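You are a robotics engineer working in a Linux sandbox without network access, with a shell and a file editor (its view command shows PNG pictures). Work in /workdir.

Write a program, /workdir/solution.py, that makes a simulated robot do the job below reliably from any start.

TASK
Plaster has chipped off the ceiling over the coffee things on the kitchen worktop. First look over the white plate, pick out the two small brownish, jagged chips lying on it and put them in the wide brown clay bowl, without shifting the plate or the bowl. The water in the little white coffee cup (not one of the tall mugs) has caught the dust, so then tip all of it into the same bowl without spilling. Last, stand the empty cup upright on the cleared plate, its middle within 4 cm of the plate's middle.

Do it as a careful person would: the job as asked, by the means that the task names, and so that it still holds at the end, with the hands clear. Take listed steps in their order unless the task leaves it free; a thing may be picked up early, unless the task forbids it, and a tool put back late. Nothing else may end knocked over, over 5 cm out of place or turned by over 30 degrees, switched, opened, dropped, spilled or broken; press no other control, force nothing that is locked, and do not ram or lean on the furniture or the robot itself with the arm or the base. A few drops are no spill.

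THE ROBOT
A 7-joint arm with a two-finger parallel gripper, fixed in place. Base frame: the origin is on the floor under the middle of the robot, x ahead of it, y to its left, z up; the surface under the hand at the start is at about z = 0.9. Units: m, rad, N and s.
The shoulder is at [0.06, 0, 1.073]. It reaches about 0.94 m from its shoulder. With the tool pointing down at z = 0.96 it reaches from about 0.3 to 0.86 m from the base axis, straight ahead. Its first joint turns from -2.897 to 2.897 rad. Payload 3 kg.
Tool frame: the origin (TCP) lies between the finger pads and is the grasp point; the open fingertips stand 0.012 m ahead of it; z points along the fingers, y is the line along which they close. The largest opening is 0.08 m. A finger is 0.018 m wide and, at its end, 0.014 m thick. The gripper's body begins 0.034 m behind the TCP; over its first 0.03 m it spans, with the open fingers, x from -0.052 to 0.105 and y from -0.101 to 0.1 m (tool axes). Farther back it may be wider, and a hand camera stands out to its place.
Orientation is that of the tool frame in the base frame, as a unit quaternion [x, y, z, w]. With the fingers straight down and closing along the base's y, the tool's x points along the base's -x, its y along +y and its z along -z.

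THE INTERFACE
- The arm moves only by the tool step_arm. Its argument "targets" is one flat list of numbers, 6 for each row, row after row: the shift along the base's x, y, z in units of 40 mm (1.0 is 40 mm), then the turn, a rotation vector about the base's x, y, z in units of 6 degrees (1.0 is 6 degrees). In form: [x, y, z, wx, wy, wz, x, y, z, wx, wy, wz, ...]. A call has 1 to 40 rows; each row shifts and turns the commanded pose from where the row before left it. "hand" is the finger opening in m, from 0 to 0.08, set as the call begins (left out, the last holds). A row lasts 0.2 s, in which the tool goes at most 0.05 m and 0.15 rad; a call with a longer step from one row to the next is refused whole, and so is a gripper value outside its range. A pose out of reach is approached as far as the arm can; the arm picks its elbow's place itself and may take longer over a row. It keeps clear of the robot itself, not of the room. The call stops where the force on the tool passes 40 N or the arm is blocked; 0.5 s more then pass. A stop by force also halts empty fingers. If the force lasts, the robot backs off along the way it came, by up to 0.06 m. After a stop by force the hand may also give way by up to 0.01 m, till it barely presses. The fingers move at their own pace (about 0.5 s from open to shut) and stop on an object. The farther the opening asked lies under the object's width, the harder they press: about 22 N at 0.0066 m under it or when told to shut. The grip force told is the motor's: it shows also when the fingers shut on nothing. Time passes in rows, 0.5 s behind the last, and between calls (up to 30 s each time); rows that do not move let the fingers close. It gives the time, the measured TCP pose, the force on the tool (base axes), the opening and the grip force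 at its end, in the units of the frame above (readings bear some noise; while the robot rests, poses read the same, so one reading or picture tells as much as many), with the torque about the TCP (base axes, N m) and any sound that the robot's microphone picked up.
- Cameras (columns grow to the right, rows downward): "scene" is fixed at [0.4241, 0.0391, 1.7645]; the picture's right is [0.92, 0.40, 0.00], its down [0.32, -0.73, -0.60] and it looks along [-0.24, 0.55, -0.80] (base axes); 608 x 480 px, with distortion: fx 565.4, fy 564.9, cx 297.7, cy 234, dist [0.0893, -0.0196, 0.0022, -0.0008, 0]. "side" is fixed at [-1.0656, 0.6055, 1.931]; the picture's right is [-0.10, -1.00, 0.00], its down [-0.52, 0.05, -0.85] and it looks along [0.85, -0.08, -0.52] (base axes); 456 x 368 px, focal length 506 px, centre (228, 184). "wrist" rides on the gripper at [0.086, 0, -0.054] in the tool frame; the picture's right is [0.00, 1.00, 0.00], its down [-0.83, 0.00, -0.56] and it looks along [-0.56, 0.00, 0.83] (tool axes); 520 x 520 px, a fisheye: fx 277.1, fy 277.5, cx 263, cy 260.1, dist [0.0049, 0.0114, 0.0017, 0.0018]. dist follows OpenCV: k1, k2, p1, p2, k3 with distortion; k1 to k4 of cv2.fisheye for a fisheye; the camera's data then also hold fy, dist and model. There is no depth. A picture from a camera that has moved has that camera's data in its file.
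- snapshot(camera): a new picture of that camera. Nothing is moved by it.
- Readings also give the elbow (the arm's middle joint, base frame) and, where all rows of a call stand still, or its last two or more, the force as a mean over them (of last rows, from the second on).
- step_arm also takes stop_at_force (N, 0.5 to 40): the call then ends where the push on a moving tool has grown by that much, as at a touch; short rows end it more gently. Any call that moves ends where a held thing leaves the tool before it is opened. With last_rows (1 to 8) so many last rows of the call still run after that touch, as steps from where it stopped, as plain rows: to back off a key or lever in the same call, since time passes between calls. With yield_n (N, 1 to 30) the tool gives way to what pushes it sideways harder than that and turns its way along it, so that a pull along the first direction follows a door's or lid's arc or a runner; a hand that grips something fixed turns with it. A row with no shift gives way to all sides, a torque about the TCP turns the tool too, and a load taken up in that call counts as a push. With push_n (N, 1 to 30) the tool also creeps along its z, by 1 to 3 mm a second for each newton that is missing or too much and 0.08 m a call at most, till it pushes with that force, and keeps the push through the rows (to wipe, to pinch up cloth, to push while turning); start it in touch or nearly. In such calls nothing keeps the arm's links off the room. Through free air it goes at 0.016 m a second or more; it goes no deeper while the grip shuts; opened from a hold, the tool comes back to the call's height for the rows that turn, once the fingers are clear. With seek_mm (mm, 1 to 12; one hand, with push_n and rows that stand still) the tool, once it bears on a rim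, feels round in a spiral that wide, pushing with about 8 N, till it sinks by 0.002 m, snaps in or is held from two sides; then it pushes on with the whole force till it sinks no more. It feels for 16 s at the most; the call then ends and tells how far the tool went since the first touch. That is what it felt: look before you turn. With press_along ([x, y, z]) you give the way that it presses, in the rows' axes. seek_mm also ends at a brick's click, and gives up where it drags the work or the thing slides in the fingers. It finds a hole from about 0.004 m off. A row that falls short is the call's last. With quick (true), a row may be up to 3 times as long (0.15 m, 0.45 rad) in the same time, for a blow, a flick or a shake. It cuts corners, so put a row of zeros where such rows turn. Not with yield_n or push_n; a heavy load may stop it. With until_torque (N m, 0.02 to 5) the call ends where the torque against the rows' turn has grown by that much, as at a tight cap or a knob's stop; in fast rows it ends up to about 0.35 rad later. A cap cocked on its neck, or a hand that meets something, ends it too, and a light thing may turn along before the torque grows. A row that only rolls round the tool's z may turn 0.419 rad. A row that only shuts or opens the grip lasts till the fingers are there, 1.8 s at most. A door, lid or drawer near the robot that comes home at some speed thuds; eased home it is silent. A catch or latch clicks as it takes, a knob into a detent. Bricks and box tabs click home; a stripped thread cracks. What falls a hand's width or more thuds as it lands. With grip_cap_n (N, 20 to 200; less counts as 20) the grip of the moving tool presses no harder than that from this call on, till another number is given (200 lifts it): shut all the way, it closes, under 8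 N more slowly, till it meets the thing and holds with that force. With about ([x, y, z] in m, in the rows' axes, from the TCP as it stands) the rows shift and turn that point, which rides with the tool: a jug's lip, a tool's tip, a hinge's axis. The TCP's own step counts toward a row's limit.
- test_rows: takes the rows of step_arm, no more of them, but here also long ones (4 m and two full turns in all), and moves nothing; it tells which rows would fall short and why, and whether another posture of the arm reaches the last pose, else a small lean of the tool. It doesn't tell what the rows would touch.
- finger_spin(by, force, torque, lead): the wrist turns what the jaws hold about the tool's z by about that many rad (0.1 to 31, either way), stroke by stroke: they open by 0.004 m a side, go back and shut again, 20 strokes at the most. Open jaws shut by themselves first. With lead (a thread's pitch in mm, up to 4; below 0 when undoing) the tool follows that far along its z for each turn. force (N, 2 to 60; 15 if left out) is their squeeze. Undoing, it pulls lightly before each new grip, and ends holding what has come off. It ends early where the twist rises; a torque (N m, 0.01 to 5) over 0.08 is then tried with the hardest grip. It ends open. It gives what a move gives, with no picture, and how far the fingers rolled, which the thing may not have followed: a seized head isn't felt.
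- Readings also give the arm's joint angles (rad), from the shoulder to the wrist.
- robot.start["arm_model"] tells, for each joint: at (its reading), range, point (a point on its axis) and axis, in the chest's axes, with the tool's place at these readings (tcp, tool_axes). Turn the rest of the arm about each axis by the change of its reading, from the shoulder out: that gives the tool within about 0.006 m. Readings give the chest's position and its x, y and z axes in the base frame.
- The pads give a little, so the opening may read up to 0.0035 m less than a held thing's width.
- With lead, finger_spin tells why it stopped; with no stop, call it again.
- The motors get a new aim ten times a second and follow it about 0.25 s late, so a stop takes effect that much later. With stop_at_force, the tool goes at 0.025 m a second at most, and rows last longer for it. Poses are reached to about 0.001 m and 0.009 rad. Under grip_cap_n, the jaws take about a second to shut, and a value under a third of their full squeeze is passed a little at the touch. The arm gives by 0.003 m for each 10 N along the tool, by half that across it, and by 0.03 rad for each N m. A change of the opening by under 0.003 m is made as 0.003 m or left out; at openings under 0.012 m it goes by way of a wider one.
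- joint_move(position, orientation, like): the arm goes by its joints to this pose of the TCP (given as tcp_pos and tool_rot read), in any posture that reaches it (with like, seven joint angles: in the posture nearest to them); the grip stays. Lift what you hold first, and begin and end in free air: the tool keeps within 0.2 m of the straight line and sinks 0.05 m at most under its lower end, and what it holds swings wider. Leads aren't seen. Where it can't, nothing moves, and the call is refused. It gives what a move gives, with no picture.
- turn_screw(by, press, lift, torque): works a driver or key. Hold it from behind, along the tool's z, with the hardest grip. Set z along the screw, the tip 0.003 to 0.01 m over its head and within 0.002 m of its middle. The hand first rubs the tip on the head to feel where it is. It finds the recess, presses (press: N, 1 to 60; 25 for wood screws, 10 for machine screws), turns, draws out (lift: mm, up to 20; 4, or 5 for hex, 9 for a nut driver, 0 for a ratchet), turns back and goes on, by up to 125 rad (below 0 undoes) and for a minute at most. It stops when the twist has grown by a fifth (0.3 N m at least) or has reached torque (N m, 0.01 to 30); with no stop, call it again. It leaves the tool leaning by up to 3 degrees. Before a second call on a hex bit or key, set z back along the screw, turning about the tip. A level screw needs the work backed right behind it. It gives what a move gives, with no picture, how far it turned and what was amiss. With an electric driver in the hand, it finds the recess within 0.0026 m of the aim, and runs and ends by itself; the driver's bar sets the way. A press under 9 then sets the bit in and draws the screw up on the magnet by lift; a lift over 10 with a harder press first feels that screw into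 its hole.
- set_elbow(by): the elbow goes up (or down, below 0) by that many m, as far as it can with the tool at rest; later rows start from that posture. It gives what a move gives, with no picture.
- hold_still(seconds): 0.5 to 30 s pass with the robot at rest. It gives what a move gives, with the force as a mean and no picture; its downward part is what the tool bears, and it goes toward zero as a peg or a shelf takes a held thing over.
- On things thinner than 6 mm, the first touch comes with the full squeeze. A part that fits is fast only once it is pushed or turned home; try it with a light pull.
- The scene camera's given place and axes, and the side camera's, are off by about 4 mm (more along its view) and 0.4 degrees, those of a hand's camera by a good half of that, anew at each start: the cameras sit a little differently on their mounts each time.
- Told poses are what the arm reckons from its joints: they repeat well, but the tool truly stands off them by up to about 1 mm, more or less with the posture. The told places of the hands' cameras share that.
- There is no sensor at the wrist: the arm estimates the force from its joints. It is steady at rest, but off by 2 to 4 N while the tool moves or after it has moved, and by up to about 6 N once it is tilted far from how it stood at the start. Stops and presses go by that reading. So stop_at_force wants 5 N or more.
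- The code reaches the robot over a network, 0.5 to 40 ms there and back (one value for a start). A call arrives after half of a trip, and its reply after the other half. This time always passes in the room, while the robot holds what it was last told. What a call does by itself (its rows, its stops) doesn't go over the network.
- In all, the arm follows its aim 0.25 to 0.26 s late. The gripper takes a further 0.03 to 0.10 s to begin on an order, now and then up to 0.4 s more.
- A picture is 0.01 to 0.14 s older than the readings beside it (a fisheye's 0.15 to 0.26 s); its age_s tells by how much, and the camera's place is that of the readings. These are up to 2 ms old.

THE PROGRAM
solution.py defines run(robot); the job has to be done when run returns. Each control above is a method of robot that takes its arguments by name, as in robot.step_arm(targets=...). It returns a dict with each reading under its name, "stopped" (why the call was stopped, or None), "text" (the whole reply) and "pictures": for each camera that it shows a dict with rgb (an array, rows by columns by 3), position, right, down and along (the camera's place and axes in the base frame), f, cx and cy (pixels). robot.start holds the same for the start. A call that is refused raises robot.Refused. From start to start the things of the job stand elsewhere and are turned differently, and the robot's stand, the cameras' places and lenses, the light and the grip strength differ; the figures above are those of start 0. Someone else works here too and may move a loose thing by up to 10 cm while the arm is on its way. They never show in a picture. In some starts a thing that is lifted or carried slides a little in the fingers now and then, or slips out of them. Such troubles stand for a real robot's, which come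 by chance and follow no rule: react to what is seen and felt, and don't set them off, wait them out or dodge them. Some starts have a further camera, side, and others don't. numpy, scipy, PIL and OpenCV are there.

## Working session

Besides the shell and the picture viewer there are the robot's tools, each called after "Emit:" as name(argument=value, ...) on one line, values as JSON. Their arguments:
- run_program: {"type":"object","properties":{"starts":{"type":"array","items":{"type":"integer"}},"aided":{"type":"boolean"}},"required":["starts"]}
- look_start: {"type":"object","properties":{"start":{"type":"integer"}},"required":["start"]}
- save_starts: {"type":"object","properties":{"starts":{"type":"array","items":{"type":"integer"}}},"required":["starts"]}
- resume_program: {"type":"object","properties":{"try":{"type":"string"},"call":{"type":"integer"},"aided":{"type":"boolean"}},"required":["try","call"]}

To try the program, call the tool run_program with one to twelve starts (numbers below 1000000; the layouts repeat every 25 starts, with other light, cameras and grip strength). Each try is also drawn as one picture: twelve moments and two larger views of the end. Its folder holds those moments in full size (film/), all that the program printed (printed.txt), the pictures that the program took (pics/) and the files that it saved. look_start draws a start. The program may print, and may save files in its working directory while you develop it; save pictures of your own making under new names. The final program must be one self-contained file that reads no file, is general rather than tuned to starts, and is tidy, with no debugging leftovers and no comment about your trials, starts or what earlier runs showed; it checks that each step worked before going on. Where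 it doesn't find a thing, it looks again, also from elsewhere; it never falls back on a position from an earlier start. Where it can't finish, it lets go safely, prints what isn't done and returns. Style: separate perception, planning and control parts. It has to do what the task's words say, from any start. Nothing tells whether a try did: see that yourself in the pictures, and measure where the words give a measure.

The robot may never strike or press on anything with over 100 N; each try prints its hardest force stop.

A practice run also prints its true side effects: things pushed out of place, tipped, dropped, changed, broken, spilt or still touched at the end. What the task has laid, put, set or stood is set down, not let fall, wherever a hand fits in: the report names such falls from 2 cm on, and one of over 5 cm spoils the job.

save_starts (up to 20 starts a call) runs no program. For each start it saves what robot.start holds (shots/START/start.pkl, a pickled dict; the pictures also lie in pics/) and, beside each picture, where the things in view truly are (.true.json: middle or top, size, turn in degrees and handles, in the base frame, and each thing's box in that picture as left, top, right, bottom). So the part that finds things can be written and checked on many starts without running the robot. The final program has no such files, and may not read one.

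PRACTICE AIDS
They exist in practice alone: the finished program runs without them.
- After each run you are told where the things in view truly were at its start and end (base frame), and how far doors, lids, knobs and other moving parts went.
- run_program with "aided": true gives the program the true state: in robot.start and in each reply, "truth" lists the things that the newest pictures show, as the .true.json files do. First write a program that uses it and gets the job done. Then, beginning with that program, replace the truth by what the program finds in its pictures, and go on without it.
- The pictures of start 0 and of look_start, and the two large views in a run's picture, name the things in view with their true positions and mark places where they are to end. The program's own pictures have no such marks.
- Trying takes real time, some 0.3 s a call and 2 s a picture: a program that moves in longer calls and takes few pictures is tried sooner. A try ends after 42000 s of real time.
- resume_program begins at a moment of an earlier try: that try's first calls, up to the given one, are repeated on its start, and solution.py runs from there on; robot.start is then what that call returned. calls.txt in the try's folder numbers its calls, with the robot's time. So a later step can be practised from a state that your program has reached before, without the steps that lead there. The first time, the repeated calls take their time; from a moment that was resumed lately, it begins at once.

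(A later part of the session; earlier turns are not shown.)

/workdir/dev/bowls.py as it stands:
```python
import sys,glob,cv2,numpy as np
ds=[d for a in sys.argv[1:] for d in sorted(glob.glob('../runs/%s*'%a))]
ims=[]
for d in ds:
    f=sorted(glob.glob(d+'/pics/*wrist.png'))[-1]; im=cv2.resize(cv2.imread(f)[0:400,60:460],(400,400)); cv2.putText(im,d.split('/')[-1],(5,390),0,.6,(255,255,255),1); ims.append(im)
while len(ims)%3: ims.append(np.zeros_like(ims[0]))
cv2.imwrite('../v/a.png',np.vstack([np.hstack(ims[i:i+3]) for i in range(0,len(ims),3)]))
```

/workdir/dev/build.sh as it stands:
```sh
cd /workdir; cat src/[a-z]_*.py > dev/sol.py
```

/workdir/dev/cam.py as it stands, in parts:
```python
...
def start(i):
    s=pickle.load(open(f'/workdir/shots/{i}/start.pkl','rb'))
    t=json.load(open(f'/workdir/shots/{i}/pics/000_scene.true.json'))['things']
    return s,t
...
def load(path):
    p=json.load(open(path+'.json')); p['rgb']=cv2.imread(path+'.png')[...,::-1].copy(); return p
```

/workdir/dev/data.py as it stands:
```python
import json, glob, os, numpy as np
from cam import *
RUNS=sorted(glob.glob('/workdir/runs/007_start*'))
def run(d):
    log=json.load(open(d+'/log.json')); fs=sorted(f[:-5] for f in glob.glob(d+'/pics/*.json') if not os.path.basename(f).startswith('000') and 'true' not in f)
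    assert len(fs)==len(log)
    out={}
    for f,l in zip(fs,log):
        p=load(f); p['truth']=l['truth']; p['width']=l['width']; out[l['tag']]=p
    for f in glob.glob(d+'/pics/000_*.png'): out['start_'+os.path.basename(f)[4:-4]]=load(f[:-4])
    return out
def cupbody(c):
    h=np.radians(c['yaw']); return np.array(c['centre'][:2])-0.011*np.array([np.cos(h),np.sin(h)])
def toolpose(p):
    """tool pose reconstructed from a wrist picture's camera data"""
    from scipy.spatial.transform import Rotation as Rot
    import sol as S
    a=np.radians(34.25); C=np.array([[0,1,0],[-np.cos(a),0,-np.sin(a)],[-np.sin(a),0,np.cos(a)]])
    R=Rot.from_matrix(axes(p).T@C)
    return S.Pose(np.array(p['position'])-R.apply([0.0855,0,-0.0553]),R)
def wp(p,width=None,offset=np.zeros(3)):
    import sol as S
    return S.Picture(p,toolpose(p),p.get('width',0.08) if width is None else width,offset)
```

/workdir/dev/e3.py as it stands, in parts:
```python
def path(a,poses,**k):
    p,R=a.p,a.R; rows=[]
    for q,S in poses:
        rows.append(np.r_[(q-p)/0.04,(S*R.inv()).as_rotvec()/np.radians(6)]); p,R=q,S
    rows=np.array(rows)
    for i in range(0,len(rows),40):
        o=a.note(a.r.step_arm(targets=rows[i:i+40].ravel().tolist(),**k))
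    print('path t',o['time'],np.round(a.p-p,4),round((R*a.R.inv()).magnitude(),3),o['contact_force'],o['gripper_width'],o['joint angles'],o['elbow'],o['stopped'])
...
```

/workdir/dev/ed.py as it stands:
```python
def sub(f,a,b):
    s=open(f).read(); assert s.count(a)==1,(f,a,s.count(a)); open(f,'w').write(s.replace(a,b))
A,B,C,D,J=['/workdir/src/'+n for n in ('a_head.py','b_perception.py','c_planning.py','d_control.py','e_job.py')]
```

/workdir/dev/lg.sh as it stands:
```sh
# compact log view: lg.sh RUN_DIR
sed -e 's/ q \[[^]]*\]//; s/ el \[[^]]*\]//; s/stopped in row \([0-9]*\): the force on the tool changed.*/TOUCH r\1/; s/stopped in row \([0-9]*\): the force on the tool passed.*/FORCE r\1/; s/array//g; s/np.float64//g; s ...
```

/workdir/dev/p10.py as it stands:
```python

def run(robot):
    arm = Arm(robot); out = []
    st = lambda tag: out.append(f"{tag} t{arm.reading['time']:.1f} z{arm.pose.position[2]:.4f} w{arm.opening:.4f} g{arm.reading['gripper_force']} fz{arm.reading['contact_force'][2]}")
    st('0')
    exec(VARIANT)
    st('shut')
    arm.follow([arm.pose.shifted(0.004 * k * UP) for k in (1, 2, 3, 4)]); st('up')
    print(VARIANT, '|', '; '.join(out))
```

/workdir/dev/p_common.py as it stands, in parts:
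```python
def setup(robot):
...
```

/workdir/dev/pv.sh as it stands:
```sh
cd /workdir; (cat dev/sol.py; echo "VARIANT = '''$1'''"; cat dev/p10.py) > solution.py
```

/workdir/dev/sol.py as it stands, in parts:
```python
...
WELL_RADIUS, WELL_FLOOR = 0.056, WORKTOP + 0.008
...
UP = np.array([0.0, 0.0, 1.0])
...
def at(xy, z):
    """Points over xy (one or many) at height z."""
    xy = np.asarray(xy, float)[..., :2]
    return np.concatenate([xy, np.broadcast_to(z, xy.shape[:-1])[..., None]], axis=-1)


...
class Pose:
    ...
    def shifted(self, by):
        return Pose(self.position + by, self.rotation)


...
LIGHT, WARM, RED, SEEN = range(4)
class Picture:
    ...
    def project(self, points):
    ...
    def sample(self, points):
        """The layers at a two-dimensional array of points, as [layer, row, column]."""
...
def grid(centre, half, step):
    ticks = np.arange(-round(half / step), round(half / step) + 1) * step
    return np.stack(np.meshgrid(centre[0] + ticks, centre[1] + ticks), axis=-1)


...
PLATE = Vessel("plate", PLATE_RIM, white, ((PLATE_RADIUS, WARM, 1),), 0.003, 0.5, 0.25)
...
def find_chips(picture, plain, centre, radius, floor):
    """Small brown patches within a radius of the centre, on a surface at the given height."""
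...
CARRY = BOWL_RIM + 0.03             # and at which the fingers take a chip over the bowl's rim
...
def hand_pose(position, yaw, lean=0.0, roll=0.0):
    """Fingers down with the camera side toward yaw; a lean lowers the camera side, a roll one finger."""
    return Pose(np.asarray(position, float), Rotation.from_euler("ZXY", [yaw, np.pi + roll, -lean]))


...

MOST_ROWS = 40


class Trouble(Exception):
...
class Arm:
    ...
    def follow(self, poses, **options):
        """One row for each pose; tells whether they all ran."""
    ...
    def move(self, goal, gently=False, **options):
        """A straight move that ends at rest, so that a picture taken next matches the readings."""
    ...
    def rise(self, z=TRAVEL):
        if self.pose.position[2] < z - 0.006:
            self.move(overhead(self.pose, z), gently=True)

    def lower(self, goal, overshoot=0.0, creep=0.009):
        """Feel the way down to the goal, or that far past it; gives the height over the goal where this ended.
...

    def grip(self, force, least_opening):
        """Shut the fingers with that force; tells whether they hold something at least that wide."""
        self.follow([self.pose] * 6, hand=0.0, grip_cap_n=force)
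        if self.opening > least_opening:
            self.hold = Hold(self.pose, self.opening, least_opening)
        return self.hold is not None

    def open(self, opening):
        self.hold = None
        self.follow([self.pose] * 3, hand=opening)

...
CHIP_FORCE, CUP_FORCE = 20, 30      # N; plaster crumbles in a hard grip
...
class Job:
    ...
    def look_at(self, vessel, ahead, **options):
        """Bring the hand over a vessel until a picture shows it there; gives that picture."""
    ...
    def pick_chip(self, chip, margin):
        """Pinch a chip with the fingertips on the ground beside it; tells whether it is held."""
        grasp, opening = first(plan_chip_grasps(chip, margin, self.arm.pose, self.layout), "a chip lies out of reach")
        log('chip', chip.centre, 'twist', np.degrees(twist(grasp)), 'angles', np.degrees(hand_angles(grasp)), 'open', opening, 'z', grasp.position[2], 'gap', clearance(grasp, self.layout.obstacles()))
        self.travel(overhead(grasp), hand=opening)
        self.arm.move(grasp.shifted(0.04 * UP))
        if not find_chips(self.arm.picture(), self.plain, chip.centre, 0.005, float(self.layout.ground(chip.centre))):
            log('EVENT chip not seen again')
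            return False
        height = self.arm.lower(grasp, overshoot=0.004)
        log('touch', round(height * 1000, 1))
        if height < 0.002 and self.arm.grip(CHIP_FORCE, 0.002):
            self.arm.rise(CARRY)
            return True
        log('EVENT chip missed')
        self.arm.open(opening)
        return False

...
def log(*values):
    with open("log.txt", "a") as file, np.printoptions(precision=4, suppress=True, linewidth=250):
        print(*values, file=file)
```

```bash
cd /workdir; sh dev/pv.sh 'arm.follow([arm.pose],hand=0.0,grip_cap_n=20); print(arm.reading["text"][:300]); st("a")
for k in range(3): arm.follow([arm.pose]); st("b")'
```

```text
(no output)
```

Emit:
resume_program(try="018_start412", call=41)

```text
start 412: the program ran to its end; ended at 75 s after 5 calls; force stops 0; side effects: flake broken; bit~0/6 is still touched; picture: runs/029_start412/film.png
truly, at the start (base frame, m): plaster flake middle [0.179, 0.511, 0.91], turned 0.0 degrees; clay bowl middle [0.458, 0.619, 0.931], turned -104.0 degrees; plaster flake middle [0.24, 0.55, 0.91], turned 1.0 degrees; coffee cup middle [0.025, 0.545, 0.926], turned -49.0 degrees; side plate middle [0.21, 0.53, 0.908], turned 0.0 degrees
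truly, at the end (base frame, m): clay bowl middle [0.458, 0.619, 0.931], turned -104.0 degrees; plaster flake middle [13.901, 7.999, -59.997], turned 26.0 degrees; coffee cup middle [0.025, 0.545, 0.926], turned -49.0 degrees; side plate middle [0.21, 0.53, 0.908], turned 0.0 degrees; mug middle [0.346, 0.808, 0.947], turned 10.0 degrees; mug middle [0.175, 0.881, 0.947], turned 80.0 degrees; cream pot middle [0.025, 0.815, 0.933], turned 0.0 degrees; storage crock middle [0.455, 0.83, 0.985], turned 0.0 degrees; mug middle [0.275, 0.899, 0.947], turned -20.0 degrees; oven timer dial middle [0.456, 0.28, 0.785], turned to -0.0 degrees (shut 0.0, open 270.0); crock lid middle [0.455, 0.83, 1.086], turned 0.0 degrees; mug middle [0.069, 0.903, 0.947], turned 170.0 degrees; cleaning cloth middle [-0.14, 0.579, 0.905], its own corners [[-0.184, 0.525, 0.903], [-0.179, 0.523, 0.905], [-0.177, 0.524, 0.906], [-0.182, 0.527, 0.909]], 27% lying open
truly, parts that move: oven timer dial turns from 0 (shut) to 270 (open) degrees: -0 at the start, -0 to -0 on the way, -0 at the end
time: 71.1
tcp_pos: [0.2431, 0.5497, 0.9204]
tool_rot: [-0.146, 0.989, -0.001, -0.003]
contact_force: [0.4, 1.5, 0.4]
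mean force: [-0.17, 0.33, 0.6]
moment: [0.02, 0.17, 0.01]
gripper_width: 0.0077
gripper_force: 21.8
joint angles: [1.304, 0.293, -0.058, 2.098, 0.028, 0.757, 0.935]
elbow: [0.1091, 0
arm.follow([arm.pose],hand=0.0,grip_cap_n=20); print(arm.reading["text"][:300]); st("a")
for k in range(3): arm.follow([arm.pose]); st("b") | 0 t70.2 z0.9209 w0.0220 g0.0 fz0.0; a t71.1 z0.9204 w0.0077 g21.8 fz0.4; b t71.9 z0.9206 w0.0077 g21.2 fz0.2; b t72.6 z0.9206 w0.0077 g21.0 fz0.1; b t73.3 z0.9206 w0.0077 g21.1 fz0.2; shut t73.3 z0.9206 w0.0077 g21.1 fz0.2; up t74.7 z0.9366 w0.0077 g21.3 fz-1.8
```

```bash
cd /workdir; cat > solution.py <<'E'
def run(robot):
    out = []
    def go(w, **k):
        t = go.t; r = robot.step_arm(targets=[0.0] * 6, hand=w, **k); go.t = r['time']
        return f"{r['time'] - t:.2f}s/{r['gripper_width']}/{r['gripper_force']}"
    go.t = 0
    out.append(go(0.0)); go(0.08); out.append(go(0.0, grip_cap_n=20)); go(0.024); out.append(go(0.0)); go(0.024); out.append(go(0.012))
    print(*out)
E
```

```text
(no output)
```

Emit:
run_program(starts=[0,412,401,403,404,409,411,413], aided=true)

```text
start 0: the program ran to its end; ended at 7 s after 7 calls; force stops 0; side effects: none; picture: runs/030_start0/film.png
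truly, at the start (base frame, m): plaster flake middle [0.179, 0.511, 0.91], turned 0.0 degrees; clay bowl middle [0.481, 0.532, 0.931], turned 97.0 degrees; plaster flake middle [0.24, 0.55, 0.91], turned 1.0 degrees; coffee cup middle [0.254, 0.681, 0.926], turned 84.0 degrees; side plate middle [0.21, 0.53, 0.908], turned 0.0 degrees; cleaning cloth middle [-0.14, 0.579, 0.905], its own corners [[-0.184, 0.525, 0.903], [-0.179, 0.523, 0.905], [-0.177, 0.524, 0.906], [-0.182, 0.527, 0.909]], 27% lying open
truly, at the end (base frame, m): plaster flake middle [0.179, 0.511, 0.91], turned 0.0 degrees; clay bowl middle [0.481, 0.532, 0.931], turned 97.0 degrees; plaster flake middle [0.24, 0.55, 0.91], turned 1.0 degrees; coffee cup middle [0.254, 0.681, 0.926], turned 84.0 degrees; side plate middle [0.21, 0.53, 0.908], turned 0.0 degrees; cleaning cloth middle [-0.14, 0.579, 0.905], its own corners [[-0.184, 0.525, 0.903], [-0.179, 0.523, 0.905], [-0.177, 0.524, 0.906], [-0.182, 0.527, 0.909]], 27% lying open
1.10s/0.0/17.7 1.10s/0.0/16.9 1.00s/0.0/17.6 1.10s/0.012/0.1

start 412: the program ran to its end; ended at 7 s after 7 calls; force stops 0; side effects: none; picture: runs/030_start412/film.png
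truly, at the start (base frame, m): plaster flake middle [0.179, 0.511, 0.91], turned 0.0 degrees; clay bowl middle [0.458, 0.619, 0.931], turned -104.0 degrees; plaster flake middle [0.24, 0.55, 0.91], turned 1.0 degrees; coffee cup middle [0.025, 0.545, 0.926], turned -49.0 degrees; side plate middle [0.21, 0.53, 0.908], turned 0.0 degrees
truly, at the end (base frame, m): plaster flake middle [0.179, 0.511, 0.91], turned 0.0 degrees; clay bowl middle [0.458, 0.619, 0.931], turned -104.0 degrees; plaster flake middle [0.24, 0.55, 0.91], turned 1.0 degrees; coffee cup middle [0.025, 0.545, 0.926], turned -49.0 degrees; side plate middle [0.21, 0.53, 0.908], turned 0.0 degrees
1.20s/0.0/16.2 1.10s/0.0/16.1 0.90s/0.0/16.6 1.00s/0.0121/0.0

start 401: the program ran to its end; ended at 10 s after 7 calls; force stops 0; side effects: none; picture: runs/030_start401/film.png
truly, at the start (base frame, m): plaster flake middle [0.129, 0.561, 0.91], turned 0.0 degrees; clay bowl middle [0.423, 0.573, 0.931], turned 13.0 degrees; plaster flake middle [0.19, 0.6, 0.91], turned 1.0 degrees; coffee cup middle [-0.014, 0.519, 0.926], turned 162.0 degrees; side plate middle [0.16, 0.58, 0.908], turned 0.0 degrees; cleaning cloth middle [-0.19, 0.629, 0.905], its own corners [[-0.234, 0.575, 0.903], [-0.229, 0.573, 0.905], [-0.227, 0.574, 0.906], [-0.232, 0.577, 0.909]], 27% lying open
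truly, at the end (base frame, m): plaster flake middle [0.129, 0.561, 0.91], turned 0.0 degrees; clay bowl middle [0.423, 0.573, 0.931], turned 13.0 degrees; plaster flake middle [0.19, 0.6, 0.91], turned 1.0 degrees; coffee cup middle [-0.014, 0.519, 0.926], turned 162.0 degrees; side plate middle [0.16, 0.58, 0.908], turned 0.0 degrees; cleaning cloth middle [-0.19, 0.629, 0.905], its own corners [[-0.234, 0.575, 0.903], [-0.229, 0.573, 0.905], [-0.227, 0.574, 0.906], [-0.232, 0.577, 0.909]], 27% lying open
1.10s/0.0/32.2 3.80s/0.0/28.9 1.30s/0.0/23.4 0.90s/0.0141/0.1

start 403: the program ran to its end; ended at 10 s after 7 calls; force stops 0; side effects: none; picture: runs/030_start403/film.png
truly, at the start (base frame, m): plaster flake middle [0.229, 0.511, 0.91], turned 0.0 degrees; clay bowl middle [0.541, 0.539, 0.931], turned -7.0 degrees; plaster flake middle [0.29, 0.55, 0.91], turned 1.0 degrees; coffee cup middle [0.073, 0.694, 0.926], turned -49.0 degrees; side plate middle [0.26, 0.53, 0.908], turned 0.0 degrees
truly, at the end (base frame, m): plaster flake middle [0.229, 0.511, 0.91], turned 0.0 degrees; clay bowl middle [0.541, 0.539, 0.931], turned -7.0 degrees; plaster flake middle [0.29, 0.55, 0.91], turned 1.0 degrees; coffee cup middle [0.073, 0.694, 0.926], turned -49.0 degrees; side plate middle [0.26, 0.53, 0.908], turned 0.0 degrees
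1.10s/0.0/18.8 3.50s/0.0/21.8 1.50s/0.0/21.8 1.10s/0.0118/0.1

start 404: the program ran to its end; ended at 10 s after 7 calls; force stops 0; side effects: none; picture: runs/030_start404/film.png
truly, at the start (base frame, m): plaster flake middle [0.229, 0.461, 0.91], turned 0.0 degrees; clay bowl middle [0.486, 0.443, 0.931], turned -83.0 degrees; plaster flake middle [0.29, 0.5, 0.91], turned 1.0 degrees; coffee cup middle [0.077, 0.473, 0.926], turned 135.0 degrees; side plate middle [0.26, 0.48, 0.908], turned 0.0 degrees
truly, at the end (base frame, m): plaster flake middle [0.229, 0.461, 0.91], turned 0.0 degrees; clay bowl middle [0.486, 0.443, 0.931], turned -83.0 degrees; plaster flake middle [0.29, 0.5, 0.91], turned 1.0 degrees; coffee cup middle [0.077, 0.473, 0.926], turned 135.0 degrees; side plate middle [0.26, 0.48, 0.908], turned 0.0 degrees
1.10s/0.0/24.8 3.70s/0.0/22.5 1.50s/0.0/0.1 1.00s/0.0139/0.0

start 409: the program ran to its end; ended at 11 s after 7 calls; force stops 0; side effects: none; picture: runs/030_start409/film.png
truly, at the start (base frame, m): plaster flake middle [0.179, 0.561, 0.91], turned 0.0 degrees; clay bowl middle [0.447, 0.519, 0.931], turned -96.0 degrees; plaster flake middle [0.24, 0.6, 0.91], turned 1.0 degrees; coffee cup middle [0.178, 0.744, 0.926], turned -109.0 degrees; side plate middle [0.21, 0.58, 0.908], turned 0.0 degrees
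truly, at the end (base frame, m): plaster flake middle [0.179, 0.561, 0.91], turned 0.0 degrees; clay bowl middle [0.447, 0.519, 0.931], turned -96.0 degrees; plaster flake middle [0.24, 0.6, 0.91], turned 1.0 degrees; coffee cup middle [0.178, 0.744, 0.926], turned -109.0 degrees; side plate middle [0.21, 0.58, 0.908], turned 0.0 degrees
1.10s/0.0/31.5 3.50s/0.0/24.0 1.50s/0.0/21.6 1.90s/0.011/0.0

start 411: the program ran to its end; ended at 10 s after 7 calls; force stops 0; side effects: none; picture: runs/030_start411/film.png
truly, at the start (base frame, m): plaster flake middle [0.229, 0.561, 0.91], turned 0.0 degrees; clay bowl middle [0.488, 0.574, 0.931], turned -92.0 degrees; plaster flake middle [0.29, 0.6, 0.91], turned 1.0 degrees; coffee cup middle [0.07, 0.478, 0.926], turned -107.0 degrees; side plate middle [0.26, 0.58, 0.908], turned 0.0 degrees
truly, at the end (base frame, m): plaster flake middle [0.229, 0.561, 0.91], turned 0.0 degrees; clay bowl middle [0.488, 0.574, 0.931], turned -92.0 degrees; plaster flake middle [0.29, 0.6, 0.91], turned 1.0 degrees; coffee cup middle [0.07, 0.478, 0.926], turned -107.0 degrees; side plate middle [0.26, 0.58, 0.908], turned 0.0 degrees
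1.10s/0.0/24.3 3.10s/0.0/0.0 1.30s/0.0/4.0 1.10s/0.012/0.1

start 413: the program ran to its end; ended at 10 s after 7 calls; force stops 0; side effects: none; picture: runs/030_start413/film.png
truly, at the start (base frame, m): plaster flake middle [0.179, 0.461, 0.91], turned 0.0 degrees; clay bowl middle [0.485, 0.503, 0.931], turned 161.0 degrees; plaster flake middle [0.24, 0.5, 0.91], turned 1.0 degrees; coffee cup middle [0.031, 0.585, 0.926], turned -155.0 degrees; side plate middle [0.21, 0.48, 0.908], turned 0.0 degrees; cleaning cloth middle [-0.14, 0.529, 0.905], its own corners [[-0.184, 0.475, 0.903], [-0.179, 0.473, 0.905], [-0.177, 0.474, 0.906], [-0.182, 0.477, 0.909]], 27% lying open
truly, at the end (base frame, m): plaster flake middle [0.179, 0.461, 0.91], turned 0.0 degrees; clay bowl middle [0.485, 0.503, 0.931], turned 161.0 degrees; plaster flake middle [0.24, 0.5, 0.91], turned 1.0 degrees; coffee cup middle [0.031, 0.585, 0.926], turned -155.0 degrees; side plate middle [0.21, 0.48, 0.908], turned 0.0 degrees; cleaning cloth middle [-0.14, 0.529, 0.905], its own corners [[-0.184, 0.475, 0.903], [-0.179, 0.473, 0.905], [-0.177, 0.474, 0.906], [-0.182, 0.477, 0.909]], 27% lying open
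1.10s/0.0/31.7 3.70s/0.0/23.7 1.50s/0.0/18.0 1.20s/0.0118/0.0
```

```bash
cd /workdir/dev; python3 - <<'E'
from ed import *
sub(D,'''    def grip(self, force, least_opening):''','''    def close_in(self, force):
        """Narrow the opening in the smallest steps there are until the fingers touch, so that they don't strike."""
        steps = int((self.opening - FINE_OPENING) / FINE_STEP)
        for opening in np.linspace(self.opening, FINE_OPENING, steps + 1)[1:]:
            self.follow([self.pose] * 2, hand=float(opening), grip_cap_n=force)
            if self.reading["gripper_force"] > 1.5:
                return

    def grip(self, force, least_opening):''')
sub(D,'''MOST_ROWS = 40
''','''MOST_ROWS = 40
FINE_STEP, FINE_OPENING = 0.0031, 0.012     # the least change of the opening, and the least opening set directly
''')
sub(J,'''        if height < 0.002 and self.arm.grip(CHIP_FORCE, 0.002):
            self.arm.rise(CARRY)
            return True
''','''        if height < 0.002:
            self.arm.close_in(CHIP_FORCE)
            if self.arm.grip(CHIP_FORCE, 0.0015):
                self.arm.rise(CARRY)
                return True
''')
E
cat > p11.py <<'E'

def run(robot):
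    job, arm = setup(robot); plate = job.layout.place['plate']; out = []
    if not STAGED: arm.close_in = lambda f: None
    for trial in range(COUNT):
        arm.rise(); pic = job.look_at(PLATE, 0.03)
        chips = sorted(find_chips(pic, job.plain, job.layout.place['plate'], 0.09, WELL_FLOOR), key=lambda c: pic.sample(at(c.centre, 0.91)[None, None])[LIGHT][0, 0])
        if len(chips) != 2: out.append(f'n={len(chips)}')
        if not chips: break
        dark = trial % 4 != 1
        chip = chips[0] if dark else chips[-1]
        try:
            ok = job.pick_chip(chip, 0.012)
        except Slipped:
            out.append('S'); continue
        out.append(('d' if dark else 't') + (f'{arm.opening * 1000:.0f}' if ok else 'X'))
        if ok:
            back = hand_pose(at(plate + np.array([0.022, 0.012]) * (1 if dark else -1), 0.924), np.pi + 0.3 * (trial % 3))
            try:
                arm.move(back.shifted(0.02 * UP)); arm.lower(back)
            except Slipped:
                out.append('S')
            arm.open(0.03)
    print(*out)
E
cd ..; sh dev/build.sh; (cat dev/sol.py dev/p_common.py; echo "STAGED, COUNT = True, 14"; cat dev/p11.py) > solution.py
```

```text
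(no output)
```

Emit:
run_program(starts=[0,412,401,403], aided=true)

```text
start 0: the program ran to its end; ended at 228 s after 155 calls; force stops 0; side effects: flake broken; picture: runs/031_start0/film.png
truly, at the start (base frame, m): plaster flake middle [0.179, 0.511, 0.91], turned 0.0 degrees; clay bowl middle [0.481, 0.532, 0.931], turned 97.0 degrees; plaster flake middle [0.24, 0.55, 0.91], turned 1.0 degrees; coffee cup middle [0.254, 0.681, 0.926], turned 84.0 degrees; side plate middle [0.21, 0.53, 0.908], turned 0.0 degrees; cleaning cloth middle [-0.14, 0.579, 0.905], its own corners [[-0.184, 0.525, 0.903], [-0.179, 0.523, 0.905], [-0.177, 0.524, 0.906], [-0.182, 0.527, 0.909]], 27% lying open
truly, at the end (base frame, m): plaster flake middle [0.185, 0.516, 0.91], turned -12.0 degrees; clay bowl middle [0.481, 0.532, 0.931], turned 97.0 degrees; plaster flake middle [13.899, 8.002, -59.997], turned 40.0 degrees; coffee cup middle [0.254, 0.681, 0.926], turned 84.0 degrees; side plate middle [0.206, 0.518, 0.908], turned -5.0 degrees; programme dial middle [0.04, 0.412, 0.763], turned to 0.0 degrees (shut 0.0, open 300.0); spin speed dial middle [-0.06, 0.412, 0.755], turned to 60.0 degrees (shut 0.0, open 120.0); mug middle [0.346, 0.808, 0.947], turned 10.0 degrees; cleaning cloth middle [-0.14, 0.579, 0.905], its own corners [[-0.184, 0.525, 0.903], [-0.179, 0.523, 0.905], [-0.177, 0.524, 0.906], [-0.182, 0.527, 0.909]], 27% lying open; cream pot middle [0.025, 0.815, 0.933], turned 0.0 degrees; mug middle [0.175, 0.881, 0.947], turned 80.0 degrees; oven timer dial middle [0.456, 0.28, 0.785], turned to -0.0 degrees (shut 0.0, open 270.0); half load button middle [-0.158, 0.421, 0.757], slid to -0.0 (shut 0.0, open 0.004);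 mug middle [0.275, 0.899, 0.947], turned -20.0 degrees; mug middle [0.069, 0.903, 0.947], turned 170.0 degrees; storage crock middle [0.455, 0.83, 0.985], turned 0.0 degrees
truly, parts that move: programme dial turns from 0 (shut) to 300 (open) degrees: 0 at the start, 0 to 0 on the way, 0 at the end; spin speed dial turns from 0 (shut) to 120 (open) degrees: 60 at the start, 60 to 60 on the way, 60 at the end; oven timer dial turns from 0 (shut) to 270 (open) degrees: -0 at the start, -0 to -0 on the way, -0 at the end; half load button slides from 0 (shut) to 4 (open) mm: -0 at the start, -0 to -0 on the way, -0 at the end; washer start button slides from 0 (shut) to 4 (open) mm: -0 at the start, -0 to -0 on the way, -0 at the end
dX t15 dX n=1 dX n=1 dX n=1 tX n=1 dX n=1 dX n=1 dX n=1 tX n=1 dX n=1 dX n=1 dX n=1 tX

start 412: the program ran to its end; ended at 411 s after 211 calls; force stops 0; side effects: none; picture: runs/031_start412/film.png
truly, at the start (base frame, m): plaster flake middle [0.179, 0.511, 0.91], turned 0.0 degrees; clay bowl middle [0.458, 0.619, 0.931], turned -104.0 degrees; plaster flake middle [0.24, 0.55, 0.91], turned 1.0 degrees; coffee cup middle [0.025, 0.545, 0.926], turned -49.0 degrees; side plate middle [0.21, 0.53, 0.908], turned 0.0 degrees
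truly, at the end (base frame, m): plaster flake middle [0.189, 0.518, 0.911], turned -4.0 degrees; clay bowl middle [0.458, 0.619, 0.931], turned -104.0 degrees; plaster flake middle [0.215, 0.535, 0.91], turned 29.0 degrees; coffee cup middle [0.025, 0.545, 0.926], turned -49.0 degrees; side plate middle [0.209, 0.532, 0.908], turned 0.0 degrees; mug middle [0.346, 0.808, 0.947], turned 10.0 degrees; cleaning cloth middle [-0.14, 0.579, 0.905], its own corners [[-0.184, 0.525, 0.903], [-0.179, 0.523, 0.905], [-0.177, 0.524, 0.906], [-0.182, 0.527, 0.909]], 27% lying open; cream pot middle [0.025, 0.815, 0.933], turned 0.0 degrees; mug middle [0.175, 0.881, 0.947], turned 80.0 degrees; oven timer dial middle [0.456, 0.28, 0.785], turned to -0.0 degrees (shut 0.0, open 270.0); mug middle [0.275, 0.899, 0.947], turned -20.0 degrees; mug middle [0.069, 0.903, 0.947], turned 170.0 degrees; storage crock middle [0.455, 0.83, 0.985], turned 0.0 degrees; crock lid middle [0.455, 0.83, 1.086], turned 0.0 degrees
truly, parts that move: oven timer dial turns from 0 (shut) to 270 (open) degrees: -0 at the start, -0 to -0 on the way, -0 at the end
d5 t15 d5 d5 n=1 d18 n=1 t17 n=1 d17 n=1 d16 n=1 d17 n=1 t16 n=1 d16 n=1 d15 n=1 d16 S t18

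start 401: the program ran to its end; ended at 314 s after 172 calls; force stops 0; side effects: flake broken; bit~0/3 is still touched; picture: runs/031_start401/film.png
truly, at the start (base frame, m): plaster flake middle [0.129, 0.561, 0.91], turned 0.0 degrees; clay bowl middle [0.423, 0.573, 0.931], turned 13.0 degrees; plaster flake middle [0.19, 0.6, 0.91], turned 1.0 degrees; coffee cup middle [-0.014, 0.519, 0.926], turned 162.0 degrees; side plate middle [0.16, 0.58, 0.908], turned 0.0 degrees; cleaning cloth middle [-0.19, 0.629, 0.905], its own corners [[-0.234, 0.575, 0.903], [-0.229, 0.573, 0.905], [-0.227, 0.574, 0.906], [-0.232, 0.577, 0.909]], 27% lying open
truly, at the end (base frame, m): plaster flake middle [14.849, 8.05, -59.997], turned -9.0 degrees; clay bowl middle [0.423, 0.573, 0.931], turned 13.0 degrees; plaster flake middle [0.176, 0.59, 0.911], turned -23.0 degrees; coffee cup middle [-0.014, 0.519, 0.926], turned 162.0 degrees; side plate middle [0.16, 0.584, 0.908], turned 1.0 degrees; programme dial middle [-0.01, 0.462, 0.763], turned to 0.0 degrees (shut 0.0, open 300.0); spin speed dial middle [-0.11, 0.462, 0.755], turned to 60.0 degrees (shut 0.0, open 120.0); mug middle [0.296, 0.858, 0.947], turned 10.0 degrees; cleaning cloth middle [-0.19, 0.629, 0.905], its own corners [[-0.234, 0.575, 0.903], [-0.229, 0.573, 0.905], [-0.227, 0.574, 0.906], [-0.232, 0.577, 0.909]], 27% lying open; cream pot middle [-0.025, 0.865, 0.933], turned 0.0 degrees; mug middle [0.125, 0.931, 0.947], turned 80.0 degrees; half load button middle [-0.208, 0.471, 0.757], slid to -0.0 (shut 0.0, open 0.004); oven timer dial middle [0.406, 0.33, 0.785], turned to -0.0 degrees (shut 0.0, open 270.0); mug middle [0.225, 0.949, 0.947], turned -20.0 degrees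; mug middle [0.019, 0.953, 0.947], turned 170.0 degrees; washer start button middle [-0.238, 0.471, 0.757], slid to -0.0 (shut 0.0, open 0.004)
truly, parts that move: programme dial turns from 0 (shut) to 300 (open) degrees: 0 at the start, 0 to 0 on the way, 0 at the end; spin speed dial turns from 0 (shut) to 120 (open) degrees: 60 at the start, 60 to 60 on the way, 60 at the end; oven timer dial turns from 0 (shut) to 270 (open) degrees: -0 at the start, -0 to -0 on the way, -0 at the end; half load button slides from 0 (shut) to 4 (open) mm: -0 at the start, -0 to -0 on the way, -0 at the end; washer start button slides from 0 (shut) to 4 (open) mm: -0 at the start, -0 to -0 on the way, -0 at the end
d5 t8 dX n=3 dX dX n=3 tX n=3 d5 dX dX n=3 tX dX dX n=3 d5 tX

start 403: the program ran to its end; ended at 265 s after 175 calls; force stops 0; side effects: flake broken; picture: runs/031_start403/film.png
truly, at the start (base frame, m): plaster flake middle [0.229, 0.511, 0.91], turned 0.0 degrees; clay bowl middle [0.541, 0.539, 0.931], turned -7.0 degrees; plaster flake middle [0.29, 0.55, 0.91], turned 1.0 degrees; coffee cup middle [0.073, 0.694, 0.926], turned -49.0 degrees; side plate middle [0.26, 0.53, 0.908], turned 0.0 degrees
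truly, at the end (base frame, m): plaster flake middle [0.278, 0.551, 0.911], turned 20.0 degrees; clay bowl middle [0.541, 0.539, 0.931], turned -7.0 degrees; plaster flake middle [13.953, 7.998, -60.0], turned 49.0 degrees; coffee cup middle [0.073, 0.694, 0.926], turned -49.0 degrees; side plate middle [0.259, 0.535, 0.908], turned 1.0 degrees; mug middle [0.396, 0.808, 0.947], turned 10.0 degrees; mug middle [0.225, 0.881, 0.947], turned 80.0 degrees; cream pot middle [0.075, 0.815, 0.933], turned 0.0 degrees; mug middle [0.325, 0.899, 0.947], turned -20.0 degrees; storage crock middle [0.505, 0.83, 0.985], turned 0.0 degrees; cleaning cloth middle [-0.09, 0.579, 0.905], its own corners [[-0.134, 0.525, 0.903], [-0.129, 0.523, 0.905], [-0.127, 0.524, 0.906], [-0.132, 0.527, 0.909]], 27% lying open; mug middle [0.119, 0.903, 0.947], turned 170.0 degrees; oven timer dial middle [0.506, 0.28, 0.785], turned to -0.0 degrees (shut 0.0, open 270.0); crock lid middle [0.505, 0.83, 1.086], turned 0.0 degrees; cinnamon jar middle [0.06, 0.935, 0.944], turned 0.0 degrees
truly, parts that move: oven timer dial turns from 0 (shut) to 270 (open) degrees: -0 at the start, -0 to -0 on the way, -0 at the end
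dX t14 d3 n=1 d14 n=1 d9 n=1 tX n=1 dX n=1 dX n=1 dX n=1 tX n=1 dX n=1 dX n=1 dX n=1 tX
```

```bash
cd /workdir; for s in 0 401 403 412; do echo == $s; grep -v '^measure' runs/031_start$s/log.txt | awk '/^touch/{n++; if(n>5)exit; printf "\nT%s ",$2; on=1; next} /^chip/{on=0} on&&/rows/{match($0,/F \[[^]]*\]/); f=substr($0,RSTART,RLENGTH); split(f,a,", "); match($0,/w [0-9.]* [0-9.]*/); w=substr($0,RSTART+2,RLENGTH-2); if($5+0<0.95||on==1) printf "z%s f%s w%s | ",substr($5,3,4),a[3],w; if($5+0>0.95)on=0} /^EVENT/{printf "%s",$0; on=0}' | tr -d ']'; echo; done
```

```text
== 0

T2.5 EVENT chip missed
T1.0 z921 f1.9 w0.0221 0.0 | z921 f2.0 w0.0181 0.0 | z9212 f0.7 w0.0148 15.4 | z9212 f0.8 w0.0148 15.2 | z9912 f-1.9 w0.0148 14.8 | 
T1.9 z9226 f2.0 w0.0197 0.3 | z9224 f2.5 w0.016 0.2 | z924 f4.4 w0.0119 0.0 | z924 f4.0 w0.0 17.5 | EVENT chip missed
T7.8 EVENT chip missed
T8.0 EVENT chip missed
== 401

T0.1 z92 f2.2 w0.0192 0.1 | z92 f2.3 w0.015 0.0 | z9199 f0.7 w0.0126 0.0 | z9198 f0.6 w0.0048 21.4 | z9913 f0.5 w0.0048 21.9 | 
T-0.1 z92 f4.1 w0.0219 0.1 | z92 f4.2 w0.0189 0.1 | z92 f4.3 w0.0153 0.4 | z92 f4.1 w0.0123 0.3 | z92 f4.3 w0.0084 18.5 | z9913 f0.6 w0.0084 18.5 | 
T3.9 EVENT chip missed
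T4.3 EVENT chip missed
T4.2 EVENT chip missed
== 403

T0.1 z92 f2.0 w0.0185 0.0 | z92 f2.0 w0.0155 0.1 | z9242 f7.0 w0.0092 4.8 | z9252 f7.8 w0.0 29.5 | EVENT chip missed
T0.7 z9207 f2.7 w0.0218 0.0 | z9207 f2.6 w0.0189 0.1 | z9207 f2.7 w0.0155 2.2 | z9207 f2.6 w0.0144 19.0 | z9908 f-0.8 w0.0144 18.8 | 
T0.1 z9201 f1.8 w0.0166 0.1 | z9201 f1.7 w0.0115 0.1 | z9201 f1.5 w0.003 19.9 | z9904 f-0.4 w0.003 20.3 | 
T0.0 z92 f2.2 w0.0218 0.0 | z92 f2.3 w0.0189 0.0 | z9203 f1.9 w0.0141 34.4 | z9202 f1.9 w0.0144 20.8 | z9907 f-1.2 w0.0144 20.4 | 
T0.1 z9201 f1.8 w0.0226 0.1 | z9201 f1.5 w0.0185 0.1 | z9201 f1.4 w0.0155 0.0 | z9201 f1.2 w0.0115 0.0 | z9205 f1.4 w0.0092 20.4 | z9904 f0.1 w0.0089 20.0 | 
== 412

T0.8 z9207 f-0.3 w0.0189 0.1 | z9207 f-0.2 w0.015 0.0 | z9213 f3.1 w0.013 1.4 | z9218 f4.1 w0.0119 17.0 | z9894 f-1.7 w0.0048 21.3 | 
T0.9 z9209 f0.2 w0.0198 0.1 | z9209 f0.2 w0.0163 1.3 | z9209 f0.1 w0.0147 19.5 | z9209 f0.2 w0.0147 18.8 | z9909 f-2.2 w0.0147 19.1 | 
T0.2 z9202 f-1.0 w0.0167 0.1 | z9213 f1.2 w0.0132 3.5 | z9212 f4.9 w0.0048 20.6 | z99 f-1.6 w0.0048 21.3 | 
T0.3 z9203 f-0.7 w0.0169 0.0 | z9208 f0.9 w0.0134 3.3 | z9241 f7.3 w0.0103 14.3 | z9869 f-0.4 w0.0053 4.0 | 
T0.3 z9204 f0.3 w0.0205 2.1 | z9206 f0.8 w0.0176 21.2 | z9904 f-2.4 w0.0176 20.3 | 
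```

```bash
cd /workdir/dev; cat > crops.py <<'E'
import sys,glob,cv2,numpy as np
import sol as S
from cam import *
from data import wp
d,plate=sys.argv[1],np.array(eval(sys.argv[2])); a,b=int(sys.argv[3]),int(sys.argv[4]); ims=[]
for f in sorted(glob.glob('../runs/'+d+'/pics/*wrist.png'))[a:b]:
    p=load(f[:-4]); g=S.grid(plate,0.06,0.0004); px=wp(p).project(S.at(g,0.911)).astype(np.float32)
    im=cv2.remap(p['rgb'],px,None,cv2.INTER_CUBIC)[::-1].copy(); cv2.putText(im,f.split('/')[-1][:3]+' z%.3f'%wp(p).tool.position[2],(5,15),0,.5,(255,0,0),1); ims.append(im)
while len(ims)%4: ims.append(np.zeros_like(ims[0]))
cv2.imwrite('../v/a.png',np.vstack([np.hstack(ims[i:i+4]) for i in range(0,len(ims),4)])[...,::-1])
E
python3 crops.py 031_start0 '[0.21,0.53]' 4 12; sh lg.sh ../runs/031_start0 | grep -E '^(chip|measure plate|touch)' | head -16
```

```text
measure plate 0.84 [0.2091 0.5315] 0.0934 1.0
measure plate 0.85 [0.2094 0.5271] 0.0935 1.0
measure plate 0.85 [0.2094 0.5294] 0.095 1.0
measure plate 0.87 [0.2094 0.5299] 0.0952 1.0
chip [0.2432 0.5486] twist 159.8539 angles [231.5385   0.1658   0.097 ] open 0.0248 z 0.9201 gap 0.0127
touch 2.5
measure plate 0.87 [0.209  0.5296] 0.095 1.0
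chip [0.1805 0.5077] twist 120.0358 angles [196.6465  -0.095    0.0575] open 0.0236 z 0.9200 gap 0.0306
touch 1.0
measure plate 0.87 [0.2091 0.5303] 0.0951 1.0
chip [0.2455 0.549 ] twist 159.8390 angles [231.3313   0.5596   0.3386] open 0.0237 z 0.9204 gap 0.0111
touch 1.9
measure plate 0.85 [0.2048 0.518 ] 0.0951 1.0
chip [0.1853 0.5119] twist 110.0199 angles [186.2452   0.      -0.    ] open 0.0235 z 0.92 gap 0.0118
touch 7.8
measure plate 0.87 [0.2055 0.5188] 0.0952 1.0
```

View /workdir/v/a.png

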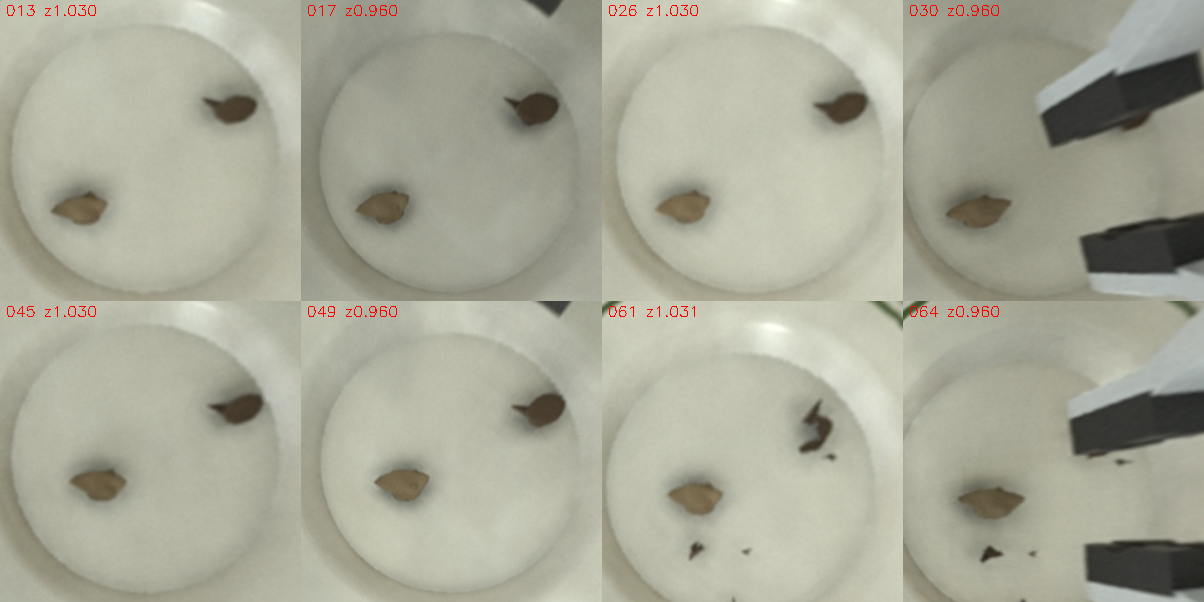

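```bash
cd /workdir/dev; cat > picks.py <<'E'
import sys,glob,re,numpy as np
num=lambda s:[float(x) for x in re.findall(r'-?\d+\.?\d*(?:e-?\d+)?',s)]
for d in [d for a in sys.argv[1:] for d in sorted(glob.glob('/workdir/runs/%s*'%a))]:
    L=open(d+'/log.txt').read().splitlines(); o=[]; plate=None
    for i,l in enumerate(L):
        if l.startswith('measure plate'): plate=np.array(num(l.split('[')[1])[:2])
        if l.startswith('chip '):
            c=np.array(num(l.split('[')[1])[:2])-plate; a=num(l.split('angles')[1]); t=[j for j in range(i,min(i+9,len(L))) if L[j].startswith('touch')]
            if not t: o.append('unseen'); continue
            t=t[0]; ws=[]
            for m in L[t+1:t+9]:
                if not m.startswith('  rows'): break
                ws.append((num(m.split('[')[1])[2],num(m.split(' w ')[1])[0],num(m.split('F [')[1])[2]))
                if ws[-1][0]>0.95: break
            k=[w for w in ws if w[0]<0.95][-1:] or [(0,0,0)]
            o.append('%s y%d l%d o%.0f g%.0f %s w%.0f f%.0f>%.0f'%('D' if c[0]>0 else 'T',a[0]%180,a[1],a[3]*1e3,a[5]*1e3,L[t].replace('touch ','t'),k[0][1]*1e3,k[0][2],ws[-1][1]*1e3 if ws else -1))
    print(d.split('start')[1],' | '.join(o))
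E
python3 picks.py 017 018 026
```

```text
300 T y16 l0 o24 g34 t0.7 w15 f2>15 | D y41 l0 o24 g13 t0.7 w5 f1>5
305 T y11 l0 o24 g34 t0.8 w15 f0>15 | D y11 l0 o22 g33 t0.7 w4 f6>4
316 T y27 l0 o25 g13 t1.2 w14 f0>14 | D y17 l0 o24 g14 t0.9 w4 f-1>4
324 D y145 l0 o22 g34 t0.7 w2 f-0>2 | T y154 l0 o24 g30 t0.4 w15 f-0>15
401 T y17 l0 o24 g34 t-0.0 w15 f1>15 | D y17 l0 o23 g31 t-0.4 w4 f10>4
402 T y16 l0 o24 g34 t0.9 w14 f1>14 | D y91 l0 o32 g33 t1.2 w0 f7>0 | D y56 l1 o33 g33 t1.0 w19 f1>19 | D y21 l0 o24 g33 t0.7 w5 f2>5
403 T y21 l0 o24 g34 t0.5 w15 f2>15 | D y16 l0 o22 g34 t0.3 w3 f-0>3
404 T y24 l0 o24 g12 t0.7 w15 f-2>15 | D y19 l0 o23 g30 t1.3 w4 f2>4
406 T y17 l0 o24 g34 t1.5 w14 f2>14 | D y12 l0 o22 g34 t0.7 w4 f1>4
407 T y16 l0 o24 g33 t0.7 w15 f1>15 | D y16 l0 o22 g24 t0.4 w2 f-0>2 | D y32 l0 o24 g14 t-0.3 w5 f-0>5
408 T y17 l0 o24 g34 t0.6 w15 f2>15 | D y18 l0 o21 g34 t0.2 w15 f0>15
409 T y17 l0 o25 g34 t0.9 w15 f-1>15 | D y12 l0 o22 g17 t0.1 w4 f0>4
410 T y16 l0 o24 g34 t1.1 w15 f2>15 | D y17 l0 o22 g34 t1.4 w13 f2>13
411 T y17 l0 o24 g15 t0.1 w15 f1>15 | D y18 l0 o22 g34 t-0.1 w4 f8>4
412 T y16 l0 o24 g34 t0.9 w6 f0>6 | D y16 l0 o22 g34 t1.0 w8 f0>8
413 T y20 l0 o24 g34 t0.8 w15 f0>15 | D y19 l0 o22 g34 t0.6 w7 f10>4
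404 T y24 l0 o24 g12 t0.6 w15 f-1>15 | D y14 l0 o23 g34 t1.1 w3 f11>3
407 T y16 l0 o24 g33 t0.4 w15 f1>15 | D y16 l0 o22 g24 t0.5 w5 f6>5
508 T y17 l0 o24 g34 t1.0 w15 f1>15 | D y18 l0 o22 g29 t0.8 w13 f1>13
```

```bash
cd /workdir/dev; python3 - <<'E'
import glob,cv2,numpy as np
import sol as S
from cam import *
from data import wp
ims=[]
for d in ('026_start508','026_start404','018_start409'):
    fs=sorted(glob.glob('../runs/'+d+'/pics/*wrist.png')); p=load(fs[-5][:-4] if d[2]=='6' else fs[-5][:-4]); im=p['rgb'].copy(); P=wp(p); t=P.tool
    ims.append(cv2.resize(im[220:520,60:460],None,fx=1.1,fy=1.1))
cv2.imwrite('../v/a.png',np.hstack(ims)[...,::-1])
E
python3 -c "
import json
for a in json.load(open('/workdir/shots/0/pics/000_scene.true.json')) if False else []: pass
import sys; sys.path.insert(0,'/workdir/dev')
from cam import *
s,t=start(0)
for a in t:
    if a['name'] in('coffee cup','plaster flake'): print({k:v for k,v in a.items() if k!='box'})"
```

```text
{'name': 'plaster flake', 'centre': [0.179, 0.511, 0.91], 'size': [0.031, 0.018, 0.007], 'yaw': 0.0, 'tilt': 14, 'foot_top_z': [0.903, 0.918]}
{'name': 'plaster flake', 'centre': [0.24, 0.55, 0.91], 'size': [0.031, 0.016, 0.007], 'yaw': 1.0, 'tilt': 15, 'foot_top_z': [0.902, 0.917]}
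{'name': 'coffee cup', 'centre': [0.254, 0.681, 0.926], 'size': [0.081, 0.059, 0.052], 'yaw': 84.0, 'tilt': 0, 'foot_top_z': [0.9, 0.952]}
```

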